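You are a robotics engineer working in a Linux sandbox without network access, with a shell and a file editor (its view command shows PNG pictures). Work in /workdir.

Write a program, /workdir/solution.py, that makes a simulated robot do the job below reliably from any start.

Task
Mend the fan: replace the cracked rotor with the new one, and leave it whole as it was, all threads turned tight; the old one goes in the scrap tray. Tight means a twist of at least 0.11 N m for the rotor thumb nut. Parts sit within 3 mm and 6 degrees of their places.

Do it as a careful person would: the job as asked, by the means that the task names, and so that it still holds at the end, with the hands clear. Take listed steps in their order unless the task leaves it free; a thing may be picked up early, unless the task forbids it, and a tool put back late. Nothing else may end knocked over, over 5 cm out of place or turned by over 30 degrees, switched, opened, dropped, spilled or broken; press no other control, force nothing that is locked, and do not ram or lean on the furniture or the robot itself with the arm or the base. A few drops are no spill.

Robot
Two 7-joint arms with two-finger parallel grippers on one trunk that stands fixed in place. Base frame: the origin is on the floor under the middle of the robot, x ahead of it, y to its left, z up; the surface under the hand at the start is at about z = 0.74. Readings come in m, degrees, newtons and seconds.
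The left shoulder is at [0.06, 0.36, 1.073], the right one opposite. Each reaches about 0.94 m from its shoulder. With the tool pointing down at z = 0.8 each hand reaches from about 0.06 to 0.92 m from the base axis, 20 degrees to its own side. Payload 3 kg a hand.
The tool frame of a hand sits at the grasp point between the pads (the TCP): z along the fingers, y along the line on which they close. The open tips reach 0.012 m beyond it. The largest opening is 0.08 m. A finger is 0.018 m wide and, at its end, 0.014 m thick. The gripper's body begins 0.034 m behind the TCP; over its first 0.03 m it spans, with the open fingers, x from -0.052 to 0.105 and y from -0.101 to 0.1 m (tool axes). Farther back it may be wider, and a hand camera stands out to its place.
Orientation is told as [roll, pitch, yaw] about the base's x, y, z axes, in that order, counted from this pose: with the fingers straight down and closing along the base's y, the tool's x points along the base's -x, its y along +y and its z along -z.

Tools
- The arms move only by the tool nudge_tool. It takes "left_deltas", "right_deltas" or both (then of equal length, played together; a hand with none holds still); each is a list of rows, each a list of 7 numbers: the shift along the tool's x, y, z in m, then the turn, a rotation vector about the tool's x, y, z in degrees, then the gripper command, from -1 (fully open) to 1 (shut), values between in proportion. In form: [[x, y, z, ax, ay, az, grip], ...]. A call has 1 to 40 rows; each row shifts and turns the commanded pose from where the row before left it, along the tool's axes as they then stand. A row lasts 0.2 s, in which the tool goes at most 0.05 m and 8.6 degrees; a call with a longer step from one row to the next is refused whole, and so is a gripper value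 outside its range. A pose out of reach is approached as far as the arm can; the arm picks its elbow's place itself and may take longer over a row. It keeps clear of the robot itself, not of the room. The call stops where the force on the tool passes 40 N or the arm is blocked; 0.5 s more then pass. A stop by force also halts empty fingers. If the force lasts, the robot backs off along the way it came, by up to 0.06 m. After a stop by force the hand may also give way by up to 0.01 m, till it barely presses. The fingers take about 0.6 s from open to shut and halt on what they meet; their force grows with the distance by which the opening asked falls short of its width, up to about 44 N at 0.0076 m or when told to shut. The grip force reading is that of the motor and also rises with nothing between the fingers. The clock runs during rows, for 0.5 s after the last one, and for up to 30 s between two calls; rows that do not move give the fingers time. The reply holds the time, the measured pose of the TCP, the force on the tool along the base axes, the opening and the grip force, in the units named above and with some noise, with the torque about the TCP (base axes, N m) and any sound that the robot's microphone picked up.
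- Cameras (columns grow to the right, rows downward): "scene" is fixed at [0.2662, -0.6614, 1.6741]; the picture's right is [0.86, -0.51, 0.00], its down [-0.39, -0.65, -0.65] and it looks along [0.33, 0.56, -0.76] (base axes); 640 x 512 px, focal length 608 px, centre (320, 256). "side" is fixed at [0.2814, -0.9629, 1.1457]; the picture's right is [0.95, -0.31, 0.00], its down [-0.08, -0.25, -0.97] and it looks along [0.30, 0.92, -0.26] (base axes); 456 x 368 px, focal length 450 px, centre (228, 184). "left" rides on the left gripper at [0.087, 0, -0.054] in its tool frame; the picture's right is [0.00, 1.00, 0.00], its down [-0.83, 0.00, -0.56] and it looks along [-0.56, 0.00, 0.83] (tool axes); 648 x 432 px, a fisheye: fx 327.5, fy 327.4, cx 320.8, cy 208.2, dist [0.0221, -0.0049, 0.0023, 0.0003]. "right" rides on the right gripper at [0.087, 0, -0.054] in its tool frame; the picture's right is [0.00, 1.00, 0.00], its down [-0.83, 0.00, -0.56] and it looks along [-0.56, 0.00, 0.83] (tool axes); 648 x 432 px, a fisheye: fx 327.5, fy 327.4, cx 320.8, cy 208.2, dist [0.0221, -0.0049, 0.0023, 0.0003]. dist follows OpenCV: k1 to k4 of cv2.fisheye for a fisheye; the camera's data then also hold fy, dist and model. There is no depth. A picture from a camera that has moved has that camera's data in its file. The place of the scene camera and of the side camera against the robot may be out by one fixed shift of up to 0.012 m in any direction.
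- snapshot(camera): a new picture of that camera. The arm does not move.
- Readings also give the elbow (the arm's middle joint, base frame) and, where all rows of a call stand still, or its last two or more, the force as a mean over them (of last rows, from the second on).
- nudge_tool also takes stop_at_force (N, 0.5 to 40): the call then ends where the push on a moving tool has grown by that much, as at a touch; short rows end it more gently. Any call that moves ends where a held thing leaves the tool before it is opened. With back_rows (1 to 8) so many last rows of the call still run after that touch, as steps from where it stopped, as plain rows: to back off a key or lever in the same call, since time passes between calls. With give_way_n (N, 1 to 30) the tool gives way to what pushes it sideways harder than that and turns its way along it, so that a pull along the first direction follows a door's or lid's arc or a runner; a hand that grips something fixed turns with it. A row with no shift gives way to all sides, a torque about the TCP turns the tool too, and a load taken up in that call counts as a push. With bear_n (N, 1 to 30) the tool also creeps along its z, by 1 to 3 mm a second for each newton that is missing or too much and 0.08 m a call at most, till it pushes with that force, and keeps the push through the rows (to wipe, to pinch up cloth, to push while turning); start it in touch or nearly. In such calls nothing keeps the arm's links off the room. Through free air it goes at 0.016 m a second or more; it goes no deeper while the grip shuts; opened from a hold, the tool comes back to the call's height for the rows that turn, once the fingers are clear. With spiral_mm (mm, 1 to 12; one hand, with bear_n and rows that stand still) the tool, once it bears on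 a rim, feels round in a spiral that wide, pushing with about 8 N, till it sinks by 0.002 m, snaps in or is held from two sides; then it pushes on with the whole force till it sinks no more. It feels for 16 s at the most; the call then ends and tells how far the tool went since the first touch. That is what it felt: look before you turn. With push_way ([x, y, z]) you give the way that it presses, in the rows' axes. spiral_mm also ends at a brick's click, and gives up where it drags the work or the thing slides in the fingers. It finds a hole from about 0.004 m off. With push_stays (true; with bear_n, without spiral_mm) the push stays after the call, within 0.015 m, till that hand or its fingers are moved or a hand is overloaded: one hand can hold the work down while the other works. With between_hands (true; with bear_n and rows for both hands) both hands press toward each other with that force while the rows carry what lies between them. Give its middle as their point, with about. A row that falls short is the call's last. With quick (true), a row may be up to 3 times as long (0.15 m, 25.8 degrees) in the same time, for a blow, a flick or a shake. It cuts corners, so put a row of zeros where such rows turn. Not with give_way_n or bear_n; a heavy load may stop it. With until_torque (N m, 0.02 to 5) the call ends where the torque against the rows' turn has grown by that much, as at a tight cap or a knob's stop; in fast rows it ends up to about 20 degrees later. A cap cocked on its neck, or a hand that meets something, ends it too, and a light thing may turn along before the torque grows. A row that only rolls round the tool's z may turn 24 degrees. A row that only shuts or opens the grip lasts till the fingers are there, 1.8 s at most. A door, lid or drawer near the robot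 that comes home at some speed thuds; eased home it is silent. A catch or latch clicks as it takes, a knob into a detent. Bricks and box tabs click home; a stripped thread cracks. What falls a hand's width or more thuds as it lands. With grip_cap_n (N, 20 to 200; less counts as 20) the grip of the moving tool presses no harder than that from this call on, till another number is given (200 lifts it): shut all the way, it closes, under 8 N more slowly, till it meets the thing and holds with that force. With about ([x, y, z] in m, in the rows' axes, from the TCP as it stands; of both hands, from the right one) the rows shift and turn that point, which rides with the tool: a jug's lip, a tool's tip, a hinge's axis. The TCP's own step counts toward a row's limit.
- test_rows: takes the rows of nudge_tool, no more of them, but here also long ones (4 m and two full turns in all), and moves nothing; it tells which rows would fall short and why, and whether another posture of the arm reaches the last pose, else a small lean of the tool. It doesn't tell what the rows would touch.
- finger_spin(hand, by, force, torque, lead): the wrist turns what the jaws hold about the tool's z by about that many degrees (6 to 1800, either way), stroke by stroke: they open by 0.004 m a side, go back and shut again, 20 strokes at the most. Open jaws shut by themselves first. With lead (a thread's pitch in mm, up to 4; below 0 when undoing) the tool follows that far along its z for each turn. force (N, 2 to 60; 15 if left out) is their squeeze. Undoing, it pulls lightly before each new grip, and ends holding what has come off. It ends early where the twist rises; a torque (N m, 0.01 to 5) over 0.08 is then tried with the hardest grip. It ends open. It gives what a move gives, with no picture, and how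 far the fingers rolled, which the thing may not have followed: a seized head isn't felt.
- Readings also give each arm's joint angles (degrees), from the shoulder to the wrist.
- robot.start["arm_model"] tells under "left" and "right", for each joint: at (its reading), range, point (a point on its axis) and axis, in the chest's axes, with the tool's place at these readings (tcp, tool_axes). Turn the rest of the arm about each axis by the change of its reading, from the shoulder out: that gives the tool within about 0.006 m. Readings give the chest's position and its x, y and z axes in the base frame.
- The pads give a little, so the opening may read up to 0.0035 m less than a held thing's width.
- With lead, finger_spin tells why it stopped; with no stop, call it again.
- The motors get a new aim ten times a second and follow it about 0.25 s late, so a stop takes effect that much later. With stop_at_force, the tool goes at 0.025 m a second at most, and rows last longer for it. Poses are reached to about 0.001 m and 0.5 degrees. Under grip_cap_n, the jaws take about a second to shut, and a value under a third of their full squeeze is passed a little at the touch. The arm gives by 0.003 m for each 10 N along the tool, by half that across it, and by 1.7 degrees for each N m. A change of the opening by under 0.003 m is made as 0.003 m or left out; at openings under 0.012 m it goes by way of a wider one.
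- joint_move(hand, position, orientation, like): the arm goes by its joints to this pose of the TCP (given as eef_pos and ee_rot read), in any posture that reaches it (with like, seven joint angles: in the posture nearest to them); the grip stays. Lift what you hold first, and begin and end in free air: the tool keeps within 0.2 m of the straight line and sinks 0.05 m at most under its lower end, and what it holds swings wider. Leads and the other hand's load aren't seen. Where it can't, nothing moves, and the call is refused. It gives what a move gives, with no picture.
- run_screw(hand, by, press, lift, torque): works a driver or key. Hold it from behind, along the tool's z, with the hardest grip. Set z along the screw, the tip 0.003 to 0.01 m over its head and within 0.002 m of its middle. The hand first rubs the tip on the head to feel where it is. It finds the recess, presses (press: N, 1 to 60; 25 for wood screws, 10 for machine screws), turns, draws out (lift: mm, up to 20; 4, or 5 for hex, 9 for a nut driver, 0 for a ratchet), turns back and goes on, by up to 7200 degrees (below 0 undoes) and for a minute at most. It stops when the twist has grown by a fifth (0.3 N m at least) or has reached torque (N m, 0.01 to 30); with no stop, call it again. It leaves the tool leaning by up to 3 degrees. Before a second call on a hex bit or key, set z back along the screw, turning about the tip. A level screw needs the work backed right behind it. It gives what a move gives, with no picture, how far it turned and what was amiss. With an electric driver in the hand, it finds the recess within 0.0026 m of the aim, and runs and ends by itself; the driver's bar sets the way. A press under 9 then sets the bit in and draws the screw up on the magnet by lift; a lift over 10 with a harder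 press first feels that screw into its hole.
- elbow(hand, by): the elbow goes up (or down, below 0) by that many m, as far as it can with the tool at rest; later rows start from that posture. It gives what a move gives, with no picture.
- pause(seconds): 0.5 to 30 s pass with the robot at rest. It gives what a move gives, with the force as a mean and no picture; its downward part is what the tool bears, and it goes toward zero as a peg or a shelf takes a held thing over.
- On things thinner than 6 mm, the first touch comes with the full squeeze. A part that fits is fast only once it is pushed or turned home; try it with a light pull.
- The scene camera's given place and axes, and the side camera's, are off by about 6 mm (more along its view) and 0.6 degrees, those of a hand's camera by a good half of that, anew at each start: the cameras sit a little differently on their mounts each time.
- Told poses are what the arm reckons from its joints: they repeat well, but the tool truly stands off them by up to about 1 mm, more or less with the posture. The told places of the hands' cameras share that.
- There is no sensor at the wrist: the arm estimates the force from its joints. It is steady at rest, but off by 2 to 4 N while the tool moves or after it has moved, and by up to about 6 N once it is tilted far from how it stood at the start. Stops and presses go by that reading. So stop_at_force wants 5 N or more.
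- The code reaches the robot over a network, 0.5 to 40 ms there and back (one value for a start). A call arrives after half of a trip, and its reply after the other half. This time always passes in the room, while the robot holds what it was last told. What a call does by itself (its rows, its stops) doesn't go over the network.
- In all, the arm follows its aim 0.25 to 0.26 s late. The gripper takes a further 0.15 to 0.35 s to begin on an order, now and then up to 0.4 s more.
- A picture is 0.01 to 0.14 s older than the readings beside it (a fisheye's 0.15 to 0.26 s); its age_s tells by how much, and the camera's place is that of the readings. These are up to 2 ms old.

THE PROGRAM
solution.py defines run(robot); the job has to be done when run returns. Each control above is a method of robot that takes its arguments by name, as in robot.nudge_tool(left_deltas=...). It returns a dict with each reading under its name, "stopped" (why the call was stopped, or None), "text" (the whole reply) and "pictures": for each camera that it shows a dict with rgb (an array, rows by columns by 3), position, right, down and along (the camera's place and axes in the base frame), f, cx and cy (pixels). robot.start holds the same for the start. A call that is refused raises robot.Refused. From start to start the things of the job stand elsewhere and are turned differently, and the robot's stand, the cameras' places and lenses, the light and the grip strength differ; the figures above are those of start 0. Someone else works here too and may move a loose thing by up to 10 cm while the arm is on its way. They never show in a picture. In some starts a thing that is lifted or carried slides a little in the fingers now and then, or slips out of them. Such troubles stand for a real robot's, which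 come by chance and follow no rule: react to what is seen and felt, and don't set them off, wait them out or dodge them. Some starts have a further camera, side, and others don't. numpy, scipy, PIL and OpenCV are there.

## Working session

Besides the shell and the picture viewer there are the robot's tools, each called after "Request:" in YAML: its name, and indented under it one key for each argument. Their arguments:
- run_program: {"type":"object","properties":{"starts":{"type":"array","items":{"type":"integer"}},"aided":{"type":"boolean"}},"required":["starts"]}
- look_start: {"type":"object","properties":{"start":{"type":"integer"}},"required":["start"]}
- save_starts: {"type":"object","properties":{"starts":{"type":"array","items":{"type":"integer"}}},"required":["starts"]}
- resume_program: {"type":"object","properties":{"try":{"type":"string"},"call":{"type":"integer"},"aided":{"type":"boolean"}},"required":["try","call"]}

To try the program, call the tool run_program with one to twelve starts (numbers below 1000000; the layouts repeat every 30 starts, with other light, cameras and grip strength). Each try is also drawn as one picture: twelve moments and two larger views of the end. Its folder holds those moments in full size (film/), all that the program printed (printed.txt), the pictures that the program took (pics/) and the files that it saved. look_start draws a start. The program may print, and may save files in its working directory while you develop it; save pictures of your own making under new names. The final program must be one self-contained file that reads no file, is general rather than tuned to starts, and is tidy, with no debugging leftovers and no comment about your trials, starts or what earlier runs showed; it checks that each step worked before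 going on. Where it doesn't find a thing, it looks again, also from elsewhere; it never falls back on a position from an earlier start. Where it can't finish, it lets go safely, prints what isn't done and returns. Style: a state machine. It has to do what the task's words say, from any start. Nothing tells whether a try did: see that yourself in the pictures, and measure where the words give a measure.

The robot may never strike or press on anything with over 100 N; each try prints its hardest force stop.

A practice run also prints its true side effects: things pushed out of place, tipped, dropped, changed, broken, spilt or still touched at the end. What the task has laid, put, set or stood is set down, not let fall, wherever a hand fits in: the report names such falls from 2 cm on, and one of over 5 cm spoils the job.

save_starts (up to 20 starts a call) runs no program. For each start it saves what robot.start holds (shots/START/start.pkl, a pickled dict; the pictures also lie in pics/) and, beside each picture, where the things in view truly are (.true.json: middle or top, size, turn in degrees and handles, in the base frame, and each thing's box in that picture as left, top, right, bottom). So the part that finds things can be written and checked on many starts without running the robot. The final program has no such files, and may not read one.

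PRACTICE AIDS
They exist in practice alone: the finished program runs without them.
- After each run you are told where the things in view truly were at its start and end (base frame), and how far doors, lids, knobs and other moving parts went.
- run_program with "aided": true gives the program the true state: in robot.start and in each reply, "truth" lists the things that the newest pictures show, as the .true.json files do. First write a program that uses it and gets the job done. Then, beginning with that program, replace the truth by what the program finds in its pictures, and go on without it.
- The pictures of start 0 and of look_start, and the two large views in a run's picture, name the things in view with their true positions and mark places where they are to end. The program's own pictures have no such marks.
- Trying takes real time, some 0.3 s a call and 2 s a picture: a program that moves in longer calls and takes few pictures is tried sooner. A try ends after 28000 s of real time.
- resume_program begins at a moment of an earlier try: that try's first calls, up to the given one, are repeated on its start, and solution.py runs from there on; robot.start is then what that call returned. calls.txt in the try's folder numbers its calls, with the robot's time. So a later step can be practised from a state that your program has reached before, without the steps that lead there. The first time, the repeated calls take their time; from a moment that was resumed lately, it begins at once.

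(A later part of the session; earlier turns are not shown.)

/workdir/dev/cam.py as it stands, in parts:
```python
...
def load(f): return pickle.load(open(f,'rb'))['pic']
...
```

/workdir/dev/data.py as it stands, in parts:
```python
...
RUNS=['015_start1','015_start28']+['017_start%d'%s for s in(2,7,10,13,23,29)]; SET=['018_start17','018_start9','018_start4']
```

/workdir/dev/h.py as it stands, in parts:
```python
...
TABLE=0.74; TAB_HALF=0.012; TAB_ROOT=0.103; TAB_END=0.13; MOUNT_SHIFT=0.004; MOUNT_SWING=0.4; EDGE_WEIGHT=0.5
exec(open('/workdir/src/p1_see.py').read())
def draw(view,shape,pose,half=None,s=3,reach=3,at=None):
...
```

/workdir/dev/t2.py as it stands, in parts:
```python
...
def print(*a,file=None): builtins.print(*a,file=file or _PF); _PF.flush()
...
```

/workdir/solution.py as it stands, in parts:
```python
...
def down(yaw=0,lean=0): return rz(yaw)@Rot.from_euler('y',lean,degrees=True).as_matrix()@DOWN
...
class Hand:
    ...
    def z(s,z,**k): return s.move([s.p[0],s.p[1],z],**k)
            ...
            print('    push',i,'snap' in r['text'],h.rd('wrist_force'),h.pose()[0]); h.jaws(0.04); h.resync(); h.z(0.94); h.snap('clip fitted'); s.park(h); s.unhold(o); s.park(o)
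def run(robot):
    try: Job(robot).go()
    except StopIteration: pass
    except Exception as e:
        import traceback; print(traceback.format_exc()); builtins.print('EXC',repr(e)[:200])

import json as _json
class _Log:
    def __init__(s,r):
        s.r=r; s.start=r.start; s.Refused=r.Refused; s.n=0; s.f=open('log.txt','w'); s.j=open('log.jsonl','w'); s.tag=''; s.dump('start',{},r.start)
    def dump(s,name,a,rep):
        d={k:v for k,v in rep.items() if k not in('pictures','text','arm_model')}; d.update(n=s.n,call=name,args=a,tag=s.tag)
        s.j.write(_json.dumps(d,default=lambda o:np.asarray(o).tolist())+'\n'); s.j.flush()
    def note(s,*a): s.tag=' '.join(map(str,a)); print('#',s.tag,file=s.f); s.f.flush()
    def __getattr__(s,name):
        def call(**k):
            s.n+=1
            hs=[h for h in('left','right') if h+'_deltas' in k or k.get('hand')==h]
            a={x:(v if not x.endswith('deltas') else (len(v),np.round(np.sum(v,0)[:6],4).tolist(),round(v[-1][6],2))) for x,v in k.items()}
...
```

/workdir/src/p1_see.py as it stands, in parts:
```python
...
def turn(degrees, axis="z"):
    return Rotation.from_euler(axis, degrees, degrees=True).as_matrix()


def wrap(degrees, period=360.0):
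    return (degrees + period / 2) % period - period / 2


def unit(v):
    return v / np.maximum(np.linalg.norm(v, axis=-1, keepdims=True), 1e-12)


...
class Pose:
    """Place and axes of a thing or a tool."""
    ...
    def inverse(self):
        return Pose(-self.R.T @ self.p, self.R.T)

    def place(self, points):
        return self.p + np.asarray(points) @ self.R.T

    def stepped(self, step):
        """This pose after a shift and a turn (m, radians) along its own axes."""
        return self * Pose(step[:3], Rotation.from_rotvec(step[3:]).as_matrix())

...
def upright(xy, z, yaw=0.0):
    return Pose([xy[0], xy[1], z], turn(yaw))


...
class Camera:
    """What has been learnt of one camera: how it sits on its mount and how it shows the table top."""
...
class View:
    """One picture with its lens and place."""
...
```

View /tmp/a.png

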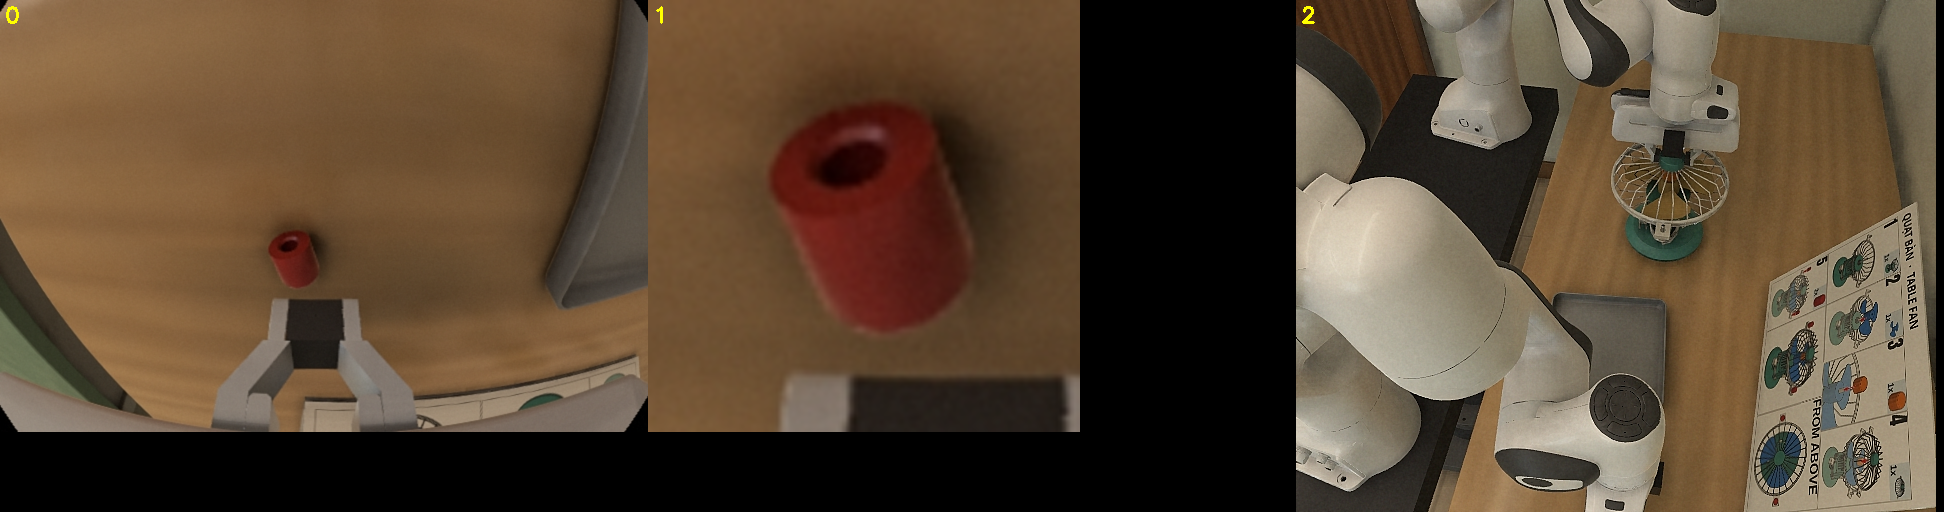

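```bash
cd /workdir/dev && python3 - <<'E'
import pickle,json,numpy as np,math
st=pickle.load(open('/workdir/shots/0/start.pkl','rb'))
for h in('left','right'):
    m=st['arm_model'][h]; print(h,{k:v for k,v in m.items() if k!='joints'} if 'joints' in m else list(m))
    for j in m.get('joints',[]): print('  ',j)
for h,sd in(('left',1),('right',-1)):
    out=[]
    for l in open('/workdir/runs/018_start17/log.jsonl'):
        d=json.loads(l)
        if h+'_eef_pos' in d and h+'_joint angles' in d:
            p=d[h+'_eef_pos']; az=math.degrees(math.atan2(p[1]-0.36*sd,p[0]-0.06)); j=d[h+'_joint angles']
            out.append((j[6]+(d[h+'_ee_rot'][2]-az)+180)%360-180)
    print(h,'j7+twist',np.percentile(out,[0,10,50,90,100]))
D=[]
for i in range(30):
    T={}
    for c in('scene','side','left','right'):
        for t in json.load(open(f'/workdir/shots/{i}/pics/000_{c}.true.json'))['things']: T[t['name']]=t
    f=np.array(T['fan guard']['centre'][:2]); D.append([np.linalg.norm(T['new rotor']['centre'][:2]-f),np.linalg.norm(T['tfan scrap']['top'][:2]-f)])
print(np.sort(D,0).T.round(3))
print(open('/workdir/runs/003_start0/printed.txt').read()[:10])
E
grep -rh -i -A3 "test_rows\|^.*would fall short" /workdir/runs/00[3-9]*/printed.txt /workdir/runs/01[0-4]*/printed.txt | cut -c1-300 | head -12; grep -h "come off\|torque asked\|out of reach" /workdir/runs/01[5-8]*/log.txt | cut -c1-260 | sort | uniq -c | sort -rn | head
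```

```text
left ['at', 'range', 'point', 'axis', 'slides', 'tcp', 'tool_axes']
right ['at', 'range', 'point', 'axis', 'slides', 'tcp', 'tool_axes']
left j7+twist [-178.48122697  -92.72895467    6.9416634    82.19463595  179.30573886]
right j7+twist [-66.94808107 -40.47266059 -31.87526046   1.83762108  33.79247696]
[[0.237 0.261 0.264 0.273 0.279 0.282 0.284 0.293 0.295 0.295 0.295 0.296
  0.3   0.31  0.311 0.312 0.313 0.318 0.323 0.329 0.332 0.333 0.343 0.346
  0.347 0.353 0.364 0.366 0.378 0.4  ]
 [0.261 0.269 0.272 0.275 0.281 0.281 0.282 0.285 0.286 0.29  0.292 0.296
  0.298 0.304 0.306 0.311 0.312 0.313 0.316 0.316 0.32  0.32  0.32  0.328
  0.329 0.331 0.331 0.338 0.342 0.342]]
  > time_s
      9     ! stopped: it has come off its thread and is still held
      1     ! stopped: the twist at the wrist rose to the torque asked for
      1     ! right hand out of reach, approached as far as the arm can: row 2 (row 2: the arm would meet the other arm; short by 0.018 m and 0.0 degrees)
      1     ! left hand out of reach, approached as far as the arm can: row 5 (row 5: joint 4 at its end (1 is at the shoulder); short by 0.013 m and 0.0 degrees)
      1     ! left hand out of reach, approached as far as the arm can: row 1 (row 1: joint 4 at its end (1 is at the shoulder); short by 0.023 m and 0.0 degrees)
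      1     ! left hand out of reach, approached as far as the arm can: row 1 (row 1: joint 4 at its end (1 is at the shoulder); short by 0.02 m and 0.0 degrees)
```

```bash
cd /workdir/dev && python3 - <<'E'
import pickle,json,numpy as np,math
np.set_printoptions(precision=3,suppress=True,linewidth=170)
st=pickle.load(open('/workdir/shots/0/start.pkl','rb'))
m=st['arm_model']['left']
for k,v in m.items(): print(k,np.array(v).tolist())
print(st['arm_model']['right']['point'][0],st['arm_model']['right']['axis'][0])
for h,sd in(('left',1),('right',-1)):
    out=[];rows=[]
    for r in('018_start17','017_start29','015_start28'):
      for l in open(f'/workdir/runs/{r}/log.jsonl'):
        d=json.loads(l)
        if h+'_eef_pos' in d and h+'_joint angles' in d:
            p=d[h+'_eef_pos']; az=math.degrees(math.atan2(p[1]-0.36*sd,p[0]-0.06)); j=d[h+'_joint angles']
            out.append([(j[6]+s*(d[h+'_ee_rot'][2]-az)+180)%360-180 for s in(1,-1)]+j)
    print(h,np.percentile(out,[0,10,50,90,100],axis=0).round(0))
E
grep -h -B3 "meet the other arm" /workdir/runs/01[5-8]*/log.txt | cut -c1-160; grep -l "meet the other arm" /workdir/runs/01[5-8]*/log.txt
```

```text
at [3.71, -14.99, 5.81, 131.16, 1.77, 63.73, 8.63]
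range [[-164.0, 164.0], [-99.0, 99.0], [-164.0, 164.0], [6.0, 174.0], [-164.0, 164.0], [-33.0, 179.0], [-209.0, 119.0]]
point [[0.06, 0.36, 0.0], [0.06, 0.36, 0.0], [-0.0215, 0.3653, 0.3053], [0.057, 0.3518, 0.3265], [0.4333, 0.2926, 0.2307], [0.4333, 0.2926, 0.2307], [0.5204, 0.2793, 0.1237]]
axis [[0.0, 0.0, -1.0], [0.0647, 0.9979, 0.0], [0.258, -0.0167, -0.966], [0.162, 0.9864, 0.0262], [-0.8869, 0.1339, 0.4421], [0.1485, 0.9889, -0.0015], [-0.0003, 0.0016, 1.0]]
slides [False, False, False, False, False, False, False]
tcp [0.5204, 0.2792, 0.0237]
tool_axes [[-1.0, -0.0016, -0.0003], [-0.0016, 1.0, -0.0016], [0.0003, -0.0016, -1.0]]
[0.06, -0.36, 0.0] [0.0, 0.0, 1.0]
left [[-178.  -63.  -91.  -66. -106.   32.  -56.   -2. -162.]
 [-123.   -6.   -9.  -24.  -40.   51.  -24.   25.  -60.]
 [  -1.    3.   19.   14.    5.  127.   -4.   54.    0.]
 [  79.   16.   66.   56.   30.  148.    9.   73.   39.]
 [ 179.   39.  129.   72.  116.  174.  100.   89.  117.]]
right [[ -67. -174. -135.  -63. -102.   32.  -88.   12. -100.]
 [ -33. -112. -100.  -46.   -0.   79.  -62.   45.  -61.]
 [  -1.  -43.  -42.  -16.   59.  141.    1.   67.  -37.]
 [  42.   34.    8.   71.  110.  147.   42.   85.   37.]
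 [  48.  178.  131.   79.  136.  170.   98.   94.   94.]]
    t 682.6 r [0.4526, -0.1284, 0.9591] [-0.1, -0.1, 89.9] F [4.0, -0.5, 0.4] Mz 0.05 w 0.017 39.5
267 nudge right=(2, [-0.0602, 0.0002, 0.0148, -0.025, 0.025, -0.025], 1.0)
    t 683.5 r [0.4521, -0.0861, 0.9492] [-0.1, -0.1, 89.9] F [3.2, 0.7, 0.0] Mz 0.02 w 0.017 40.2
    ! right hand out of reach, approached as far as the arm can: row 2 (row 2: the arm would meet the other arm; short by 0.018 m and 0.0 degrees)
/workdir/runs/017_start10/log.txt
```

```bash
cd /workdir/dev && python3 - <<'E'
import json,numpy as np
from data import RUNS
for r in RUNS+['018_start17']:
    last={}; o=[]; ez=[]
    for l in open(f'/workdir/runs/{r}/log.jsonl'):
        d=json.loads(l); last.update(d); ez.append([last['left_elbow'][2],last['right_elbow'][2]])
        if d['call']=='snapshot' and d['tag'][5:] in('clip gripped','clip aimed') and last[d['args']['camera']+'_eef_pos'][2]>0.85: o.append((np.round(last['left_joint angles']).astype(int).tolist(),np.round(last['right_joint angles']).astype(int).tolist(),last['left_elbow'][1],last['right_elbow'][1]))
    print(r,np.min(ez,0))
    if r in('017_start10','017_start29','017_start7'):
        for x in o: print('   ',*x)
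E
```

```text
015_start1 [1.2609 1.275 ]
015_start28 [1.1579 1.117 ]
017_start2 [1.2489 1.3059]
017_start7 [1.1549 1.282 ]
    [16, 16, 30, 121, -11, 46, -36] [30, 0, -5, 148, 0, 33, -65] 0.2771 -0.3261
    [143, -24, -108, 136, -36, 42, -29] [54, 4, -16, 135, 2, 41, -54] 0.3901 -0.2921
    [24, 15, 22, 121, -8, 45, -39] [27, -8, 1, 153, 0, 36, -61] 0.2691 -0.3419
    [-7, 12, 42, 130, -12, 41, -47] [33, 4, 5, 135, -1, 41, -51] 0.322 -0.2979
017_start10 [1.16   1.2619]
    [13, 4, 25, 135, -3, 41, -50] [-21, 13, 56, 138, -18, 37, -41] 0.3039 -0.3382
    [114, -26, -92, 145, -42, 42, -35] [-77, -26, 120, 120, 30, 49, -64] 0.4569 -0.1739
    [26, 4, 12, 135, -1, 41, -51] [-28, 8, 64, 139, -11, 38, -45] 0.3 -0.3311
    [110, -26, -87, 144, -38, 44, -38] [-82, -23, 126, 120, 25, 48, -62] 0.4571 -0.1849
017_start13 [1.2371 1.3129]
017_start23 [1.1329 1.2221]
017_start29 [1.0911 1.2519]
    [7, 38, 30, 88, -21, 59, -47] [-12, 35, 38, 104, -26, 51, -52] 0.289 -0.3578
    [0, 31, 25, 104, -17, 48, -58] [-2, 43, 42, 88, -31, 62, -42] 0.3272 -0.3118
    [18, 35, 15, 89, -10, 57, -53] [-22, 33, 51, 110, -32, 53, -46] 0.2607 -0.3839
    [8, 32, 16, 96, -11, 53, -62] [-7, 46, 50, 87, -38, 64, -39] 0.3052 -0.3289
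018_start17 [1.2111 1.2278]
```

```bash
cd /workdir
cat > src/p2_hand.py <<'E'
# ---------------------------------------------------------------- arms

class Trouble(Exception):
    """A step did not go as it should."""


class Hand:
    """One arm. Its poses are those of the TCP, with z up the hand and x pointing away from its camera."""

    TOOL = np.diag([-1.0, 1.0, -1.0])

    def __init__(self, robot, name, readings):
        self.robot, self.name, self.readings = robot, name, readings
        self.side = 1 if name == "left" else -1
        model = robot.start["arm_model"][name]
        self.shoulder = np.add(robot.start["chest position"], model["point"][0])
        self.roll_range = model["range"][6]
        self.camera = Camera()
        self.grip = -1.0
        self.load = None
        self.sounds = set()

    def reading(self, key):
        return self.readings[f"{self.name}_{key}"]

    @property
    def pose(self):
        return Pose(self.reading("eef_pos"), turn(self.reading("ee_rot"), "xyz"))

    @property
    def width(self):
        return self.reading("gripper_width")

    @property
    def push(self):
        return self.reading("wrist_force")[2]

    def call(self, control, **arguments):
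        try:
            reply = getattr(self.robot, control)(**arguments)
        except self.robot.Refused as refusal:
            raise Trouble(f"{control} was refused: {refusal}") from refusal
        self.readings.update(reply)
        for sounds in re.findall(r"heard: (.*)", reply["text"]):
            self.sounds.update(re.findall(r"\w+", sounds))
        return reply

    def bearing(self, place):
        return math.degrees(math.atan2(place[1] - self.shoulder[1], place[0] - self.shoulder[0]))

    def roll(self, pose, near=None):
        """About what the last joint reads at a pose."""
        near = np.mean(self.roll_range) if near is None else near
        return near + wrap(self.side * (pose.yaw - self.bearing(pose.p)) - near)

    def reaches(self, pose):
        wrist = pose.place([0, 0, WRIST]) - self.shoulder
        return (NEAREST < math.hypot(*wrist[:2]) and np.linalg.norm(wrist) < FARTHEST
                and self.roll_range[0] + 20 < self.roll(pose) < self.roll_range[1] - 20)

    def rows(self, start, goal, step, pace=8.0):
        """Rows along the straight way between two poses; the wrist rolls round the side that it can."""
        now = self.roll(start, self.reading("joint angles")[6])
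        spin = self.side * (self.roll(goal) - now) + wrap(self.bearing(goal.p) - self.bearing(start.p))
        if abs(wrap(spin)) < 15:
            spin = wrap(spin)
        lean = Rotation.from_matrix(start.R.T @ turn(-spin) @ goal.R).as_rotvec(degrees=True)
        count = max(1, math.ceil(np.linalg.norm(goal.p - start.p) / step),
                    math.ceil((abs(spin) + np.linalg.norm(lean)) / pace))
        rows, axes = [], start.R
        for part in np.arange(1, count + 1) / count:
            new = turn(spin * part) @ start.R @ Rotation.from_rotvec(lean * part, degrees=True).as_matrix()
            shift = self.TOOL @ axes.T @ (goal.p - start.p) / count
            swing = self.TOOL @ Rotation.from_matrix(axes.T @ new).as_rotvec(degrees=True)
            rows.append([*shift.tolist(), *swing.tolist(), self.grip])
            axes = new
        return rows

    def rest(self, count):
        return [[0.0] * 6 + [self.grip]] * count

    def play(self, rows, **options):
        """Plays rows and tells whether a touch or a search ended them; any other stop is trouble."""
        for first in range(0, len(rows), 40):
            reply = self.call("nudge_tool", **{f"{self.name}_deltas": rows[first:first + 40]}, **options)
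            stop = reply["stopped"] or ""
            if self.load and self.grip > 0.9 and self.width < self.load.width - 0.006:
                raise Trouble(f"the {self.load.name} has slipped out of the {self.name} hand")
            if "out of reach" in reply["text"]:
                raise Trouble(f"the {self.name} hand fell short")
            if stop and (not options or "its limit" in stop):
                raise Trouble(f"the {self.name} hand was stopped: {stop}")
            if stop:
                return True
        return False

    def move(self, goal, step=0.03):
        self.play(self.rows(self.pose, goal, step))

    def settle(self, goal, step=0.015):
        """Moves to a pose and takes out what the arm misses it by."""
        for _ in range(3):
            self.move(goal, step)
            miss = self.pose.inverse() * goal
            if np.linalg.norm(miss.p) < 0.0005 and miss.tilt < 0.4 and abs(miss.yaw) < 0.3:
                return

    def feel(self, goal, force=6, step=0.004):
        """Moves slowly toward a pose and tells whether it met something on the way."""
        return self.play(self.rows(self.pose, goal, step), stop_at_force=force)

    def travel(self, goal, level=0.0, step=0.03):
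        """Goes up to a level, across and down."""
        level = max(level or CROSSING, goal.p[2])
        if self.pose.p[2] < level - 0.005:
            self.move(self.pose.at_height(level), step)
        self.move(goal.at_height(level), step)
        self.raise_elbow()
        if goal.p[2] < level:
            self.move(goal, step)

    def raise_elbow(self):
        """Brings back an elbow that has swung aside, where it could meet the other arm or the things."""
        out = unit((self.pose.place([0, 0, WRIST]) - self.shoulder)[:2])
        elbow = self.reading("elbow") - self.shoulder
        if abs(out[0] * elbow[1] - out[1] * elbow[0]) > 0.09:
            self.call("elbow", hand=self.name, by=0.3)

    def open_to(self, opening):
        """Sets the opening that the next rows ask for."""
        self.grip = 1 - 2 * opening / 0.08

    def jaws(self, opening):
        self.open_to(opening)
        self.play(self.rest(1))

    def ease(self):
        """Takes off the push that the arm still bears down with."""
        for _ in range(4):
            if self.push < 6:
                return
            self.move(self.pose.raised((self.push - 2) / STIFFNESS), 0.004)

    def look(self):
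        self.play(self.rest(2))
        return View(self.call("snapshot", camera=self.name)["pictures"][self.name], self.camera)
E
python3 - <<'E'
s=open('src/p1_see.py').read()
s=s.replace('''    def stepped(self, step):''','''    def at_height(self, z):
        return Pose([self.p[0], self.p[1], z], self.R)

    def raised(self, by):
        return self.at_height(self.p[2] + by)

    def backed(self, by):
        """This pose, moved along its own z."""
        return self * Pose([0, 0, by])

    def stepped(self, step):''')
open('src/p1_see.py','w').write(s)
open('/tmp/head.py','w').write('''import math,re,cv2,numpy as np
from scipy.spatial.transform import Rotation
TABLE=0.74; TAB_HALF=0.012; TAB_ROOT=0.103; TAB_END=0.13; MOUNT_SHIFT=0.004; MOUNT_SWING=0.4; EDGE_WEIGHT=0.5
WRIST=0.207; NEAREST=0.25; FARTHEST=0.8; CROSSING=0.99; STIFFNESS=2800
''')
open('/tmp/tail.py','w').write('''
def run(robot):
    rd=dict(robot.start); L=Hand(robot,'left',rd)
    def show(t): print(t,L.reading('eef_pos'),L.reading('ee_rot'),np.round(L.reading('joint angles')),L.reading('elbow'),rd['time_s'])
    L.move(upright([0.5,0.4],1.05,-170)); show('a'); L.move(upright([0.4,0.3],1.05,80)); show('b'); L.move(upright([0.5,0.1],1.05,0)); show('c')
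    r=L.call('elbow',hand='left',by=0.3); show('elbow'); print([l for l in r['text'].split('\\n') if not l.startswith(('left_','right_','chest'))])
    r=L.call('elbow',hand='left',by=0.3); show('elbow')
    for g in([0.52,0.12],[0.45,0.3],[0.7,0.35],[0.701,0.352]):
        G=upright(g,1.0,10); o=[]
        for i in range(5): L.move(G,0.015); m=L.pose.inverse()*G; o.append(np.r_[m.p*1000,m.tilt,m.yaw].round(1).tolist())
        print(o)
    P=L.pose
    for goals in([Pose([0.5,0.4,0.76],turn(180)@turn(45,'y')),Pose([0.5,0.4,0.76],turn(180)@turn(-25,'y'))],[Pose([0.3,0.3,0.76],turn(180)@turn(45,'y'))],[upright([1.0,0.3],0.8)]):
        rows=[];a=P
        for g in goals: rows+=L.rows(a,g,0.2,45); a=g
        r=robot.test_rows(left_deltas=rows); print({k:v for k,v in r.items() if not k.startswith(('left_','right_','chest'))})
''')
E
cat /tmp/head.py src/p1_see.py src/p2_hand.py /tmp/tail.py > solution.py
```

```text
(no output)
```

Request:
run_program:
  starts: [0]
  aided: true

```text
start 0: the program ran to its end; ended at 37 s after 28 calls; force stops 0; side effects: none; picture: runs/019_start0/film.png
truly, at the start (base frame, m): new rotor middle [0.675, 0.338, 0.757], turned -151.0 degrees; fan guard middle [0.51, 0.05, 0.912], turned -90.0 degrees; rotor thumb nut middle [0.51, 0.05, 0.904], turned -90.0 degrees; guard clip middle [0.51, 0.168, 0.897], turned -90.0 degrees; guard clip middle [0.51, -0.068, 0.897], turned -90.0 degrees; cracked rotor middle [0.51, 0.043, 0.877], turned -90.0 degrees; tfan scrap top [0.465, -0.232, 0.744], turned -119.0 degrees; table fan middle [0.51, 0.05, 0.823], turned -90.0 degrees
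truly, at the end (base frame, m): new rotor middle [0.675, 0.338, 0.757], turned -151.0 degrees; fan guard middle [0.51, 0.05, 0.912], turned -90.0 degrees; rotor thumb nut middle [0.51, 0.05, 0.904], turned -90.0 degrees; guard clip middle [0.51, 0.168, 0.897], turned -90.0 degrees; guard clip middle [0.51, -0.068, 0.897], turned -90.0 degrees; cracked rotor middle [0.51, 0.043, 0.877], turned -90.0 degrees; tfan scrap top [0.465, -0.232, 0.744], turned -119.0 degrees; table fan middle [0.51, 0.05, 0.823], turned -90.0 degrees
8, 0.757], 'size': [0.151, 0.162, 0.034], 'yaw': -151.0, 'tilt': 0, 'foot_top_z': [0.74, 0.774]}, {'name': 'fan guard', 'centre': [0.51, 0.05, 0.912], 'size': [0.26, 0.208, 0.058], 'yaw': -90.0, 'tilt': 0, 'foot_top_z': [0.883, 0.941]}, {'name': 'rotor thumb nut', 'centre': [0.51, 0.05, 0.904], 'size': [0.028, 0.028, 0.02], 'yaw': -90.0, 'tilt': 0, 'foot_top_z': [0.894, 0.914]}, {'name': 'guard clip', 'centre': [0.51, 0.168, 0.897], 'size': [0.018, 0.018, 0.02], 'yaw': -90.0, 'tilt': 0, 'foot_top_z': [0.887, 0.907]}, {'name': 'guard clip', 'centre': [0.51, -0.068, 0.897], 'size': [0.018, 0.018, 0.02], 'yaw': -90.0, 'tilt': 0, 'foot_top_z': [0.887, 0.907]}, {'name': 'cracked rotor', 'centre': [0.51, 0.043, 0.877], 'size': [0.151, 0.162, 0.034], 'yaw': -90.0, 'tilt': 0, 'foot_top_z': [0.86, 0.894]}, {'name': 'tfan scrap', 'top': [0.465, -0.232, 0.744], 'size': [0.194, 0.194], 'yaw': -119.0}, {'name': 'table fan', 'centre': [0.51, 0.05, 0.823], 'size': [0.26, 0.208, 0.166], 'yaw': -90.0, 'tilt': 0, 'foot_top_z': [0.74, 0.906]}], 'pictures': {}}
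{'stopped': None, 'text': 'left hand would fall short: row 2 (row 2: the arm is stretched; short by 0.164 m and 5.0 degrees; no clear posture reaches the last pose from here)', 'left hand would fall short': 'row 2 (row 2: the arm is stretched; short by 0.164 m and 5.0 degrees; no clear posture reaches the last pose from here)', 'truth': [{'name': 'new rotor', 'centre': [0.675, 0.338, 0.757], 'size': [0.151, 0.162, 0.034], 'yaw': -151.0, 'tilt': 0, 'foot_top_z': [0.74, 0.774]}, {'name': 'fan guard', 'centre': [0.51, 0.05, 0.912], 'size': [0.26, 0.208, 0.058], 'yaw': -90.0, 'tilt': 0, 'foot_top_z': [0.883, 0.941]}, {'name': 'rotor thumb nut', 'centre': [0.51, 0.05, 0.904], 'size': [0.028, 0.028, 0.02], 'yaw': -90.0, 'tilt': 0, 'foot_top_z': [0.894, 0.914]}, {'name': 'guard clip', 'centre': [0.51, 0.168, 0.897], 'size': [0.018, 0.018, 0.02], 'yaw': -90.0, 'tilt': 0, 'foot_top_z': [0.887, 0.907]}, {'name': 'guard clip', 'centre': [0.51, -0.068, 0.897], 'size': [0.018, 0.018, 0.02], 'yaw': -90.0, 'tilt': 0, 'foot_top_z': [0.887, 0.907]}, {'name': 'cracked rotor', 'centre': [0.51, 0.043, 0.877], 'size': [0.151, 0.162, 0.034], 'yaw': -90.0, 'tilt': 0, 'foot_top_z': [0.86, 0.894]}, {'name': 'tfan scrap', 'top': [0.465, -0.232, 0.744], 'size': [0.194, 0.194], 'yaw': -119.0}, {'name': 'table fan', 'centre': [0.51, 0.05, 0.823], 'size': [0.26, 0.208, 0.166], 'yaw': -90.0, 'tilt': 0, 'foot_top_z': [0.74, 0.906]}], 'pictures': {}}
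```

```bash
cd /workdir; cut -c1-260 runs/019_start0/printed.txt | head -80
```

```text
a [0.5003, 0.3997, 1.0509] [0.1, -0.2, -170.0] [  18.  -18.  -23.  140.   -8.   57. -169.] [0.0449, 0.3979, 1.3971] 5.0
b [0.3999, 0.3006, 1.0497] [0.0, 0.0, 80.3] [-19. -40.  27. 155.  19.  63.  74.] [-0.0658, 0.2777, 1.363] 11.9
c [0.4987, 0.0985, 1.0496] [0.0, 0.0, -0.6] [ -5.  -6.  35. 128.   4.  57.  27.] [0.098, 0.3161, 1.394] 14.6
elbow [0.4986, 0.0989, 1.0496] [-0.1, -0.1, -0.4] [ -5.  -6.  35. 128.   4.  57.  27.] [0.097, 0.3158, 1.3939] 15.4
['time_s: 15.4', 'left hand out of reach, approached as far as the arm can: row 1']
elbow [0.4986, 0.0989, 1.0496] [-0.1, -0.1, -0.4] [ -5.  -6.  35. 128.   4.  57.  27.] [0.097, 0.3158, 1.3939] 16.2
[[-0.1, 0.5, -0.2, 0.4, -0.2], [-0.2, -1.0, -0.5, 0.4, -0.1], [-0.2, 0.3, -0.1, 0.2, 0.4], [0.0, 0.1, 0.3, 0.2, -0.1], [0.1, 0.1, 0.1, 0.3, -0.1]]
[[0.1, -0.4, 0.4, 0.3, -0.0], [-0.1, -0.2, -0.6, 0.2, 0.0], [-0.0, -0.1, -0.5, 0.2, 0.0], [-0.0, 0.0, 0.4, 0.6, -0.1], [0.5, 0.4, -0.3, 0.4, -0.0]]
[[0.0, 1.4, -0.5, 0.2, -0.0], [-0.4, -0.2, 0.5, 0.1, -0.0], [-0.3, 0.1, 0.4, 0.4, 0.0], [-0.3, 0.1, -0.8, 0.1, -0.0], [0.4, 0.1, -0.4, 0.1, -0.0]]
[[-0.2, -0.1, 0.8, 0.1, -0.0], [0.1, -0.2, -0.8, 0.4, 0.0], [0.4, 0.0, 0.8, 0.4, -0.0], [0.2, 0.3, -0.3, 0.1, -0.0], [0.1, 0.3, -0.4, 0.1, -0.0]]
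{'stopped': None, 'text': 'every row is in reach', 'every row is in reach': '', 'truth': [{'name': 'new rotor', 'centre': [0.675, 0.338, 0.757], 'size': [0.151, 0.162, 0.034], 'yaw': -151.0, 'tilt': 0, 'foot_top_z': [0.74, 0.774]}, {'name': 'fan guard', 'centr
{'stopped': None, 'text': 'left hand would fall short: row 6 (row 6: joint 4 at its end (1 is at the shoulder); short by 0.023 m and 9.0 degrees; no clear posture reaches the last pose from here; it does with the tool turned by [11.0, 0.0, 11.0] degrees about 
{'stopped': None, 'text': 'left hand would fall short: row 2 (row 2: the arm is stretched; short by 0.164 m and 5.0 degrees; no clear posture reaches the last pose from here)', 'left hand would fall short': 'row 2 (row 2: the arm is stretched; short by 0.164 m
```

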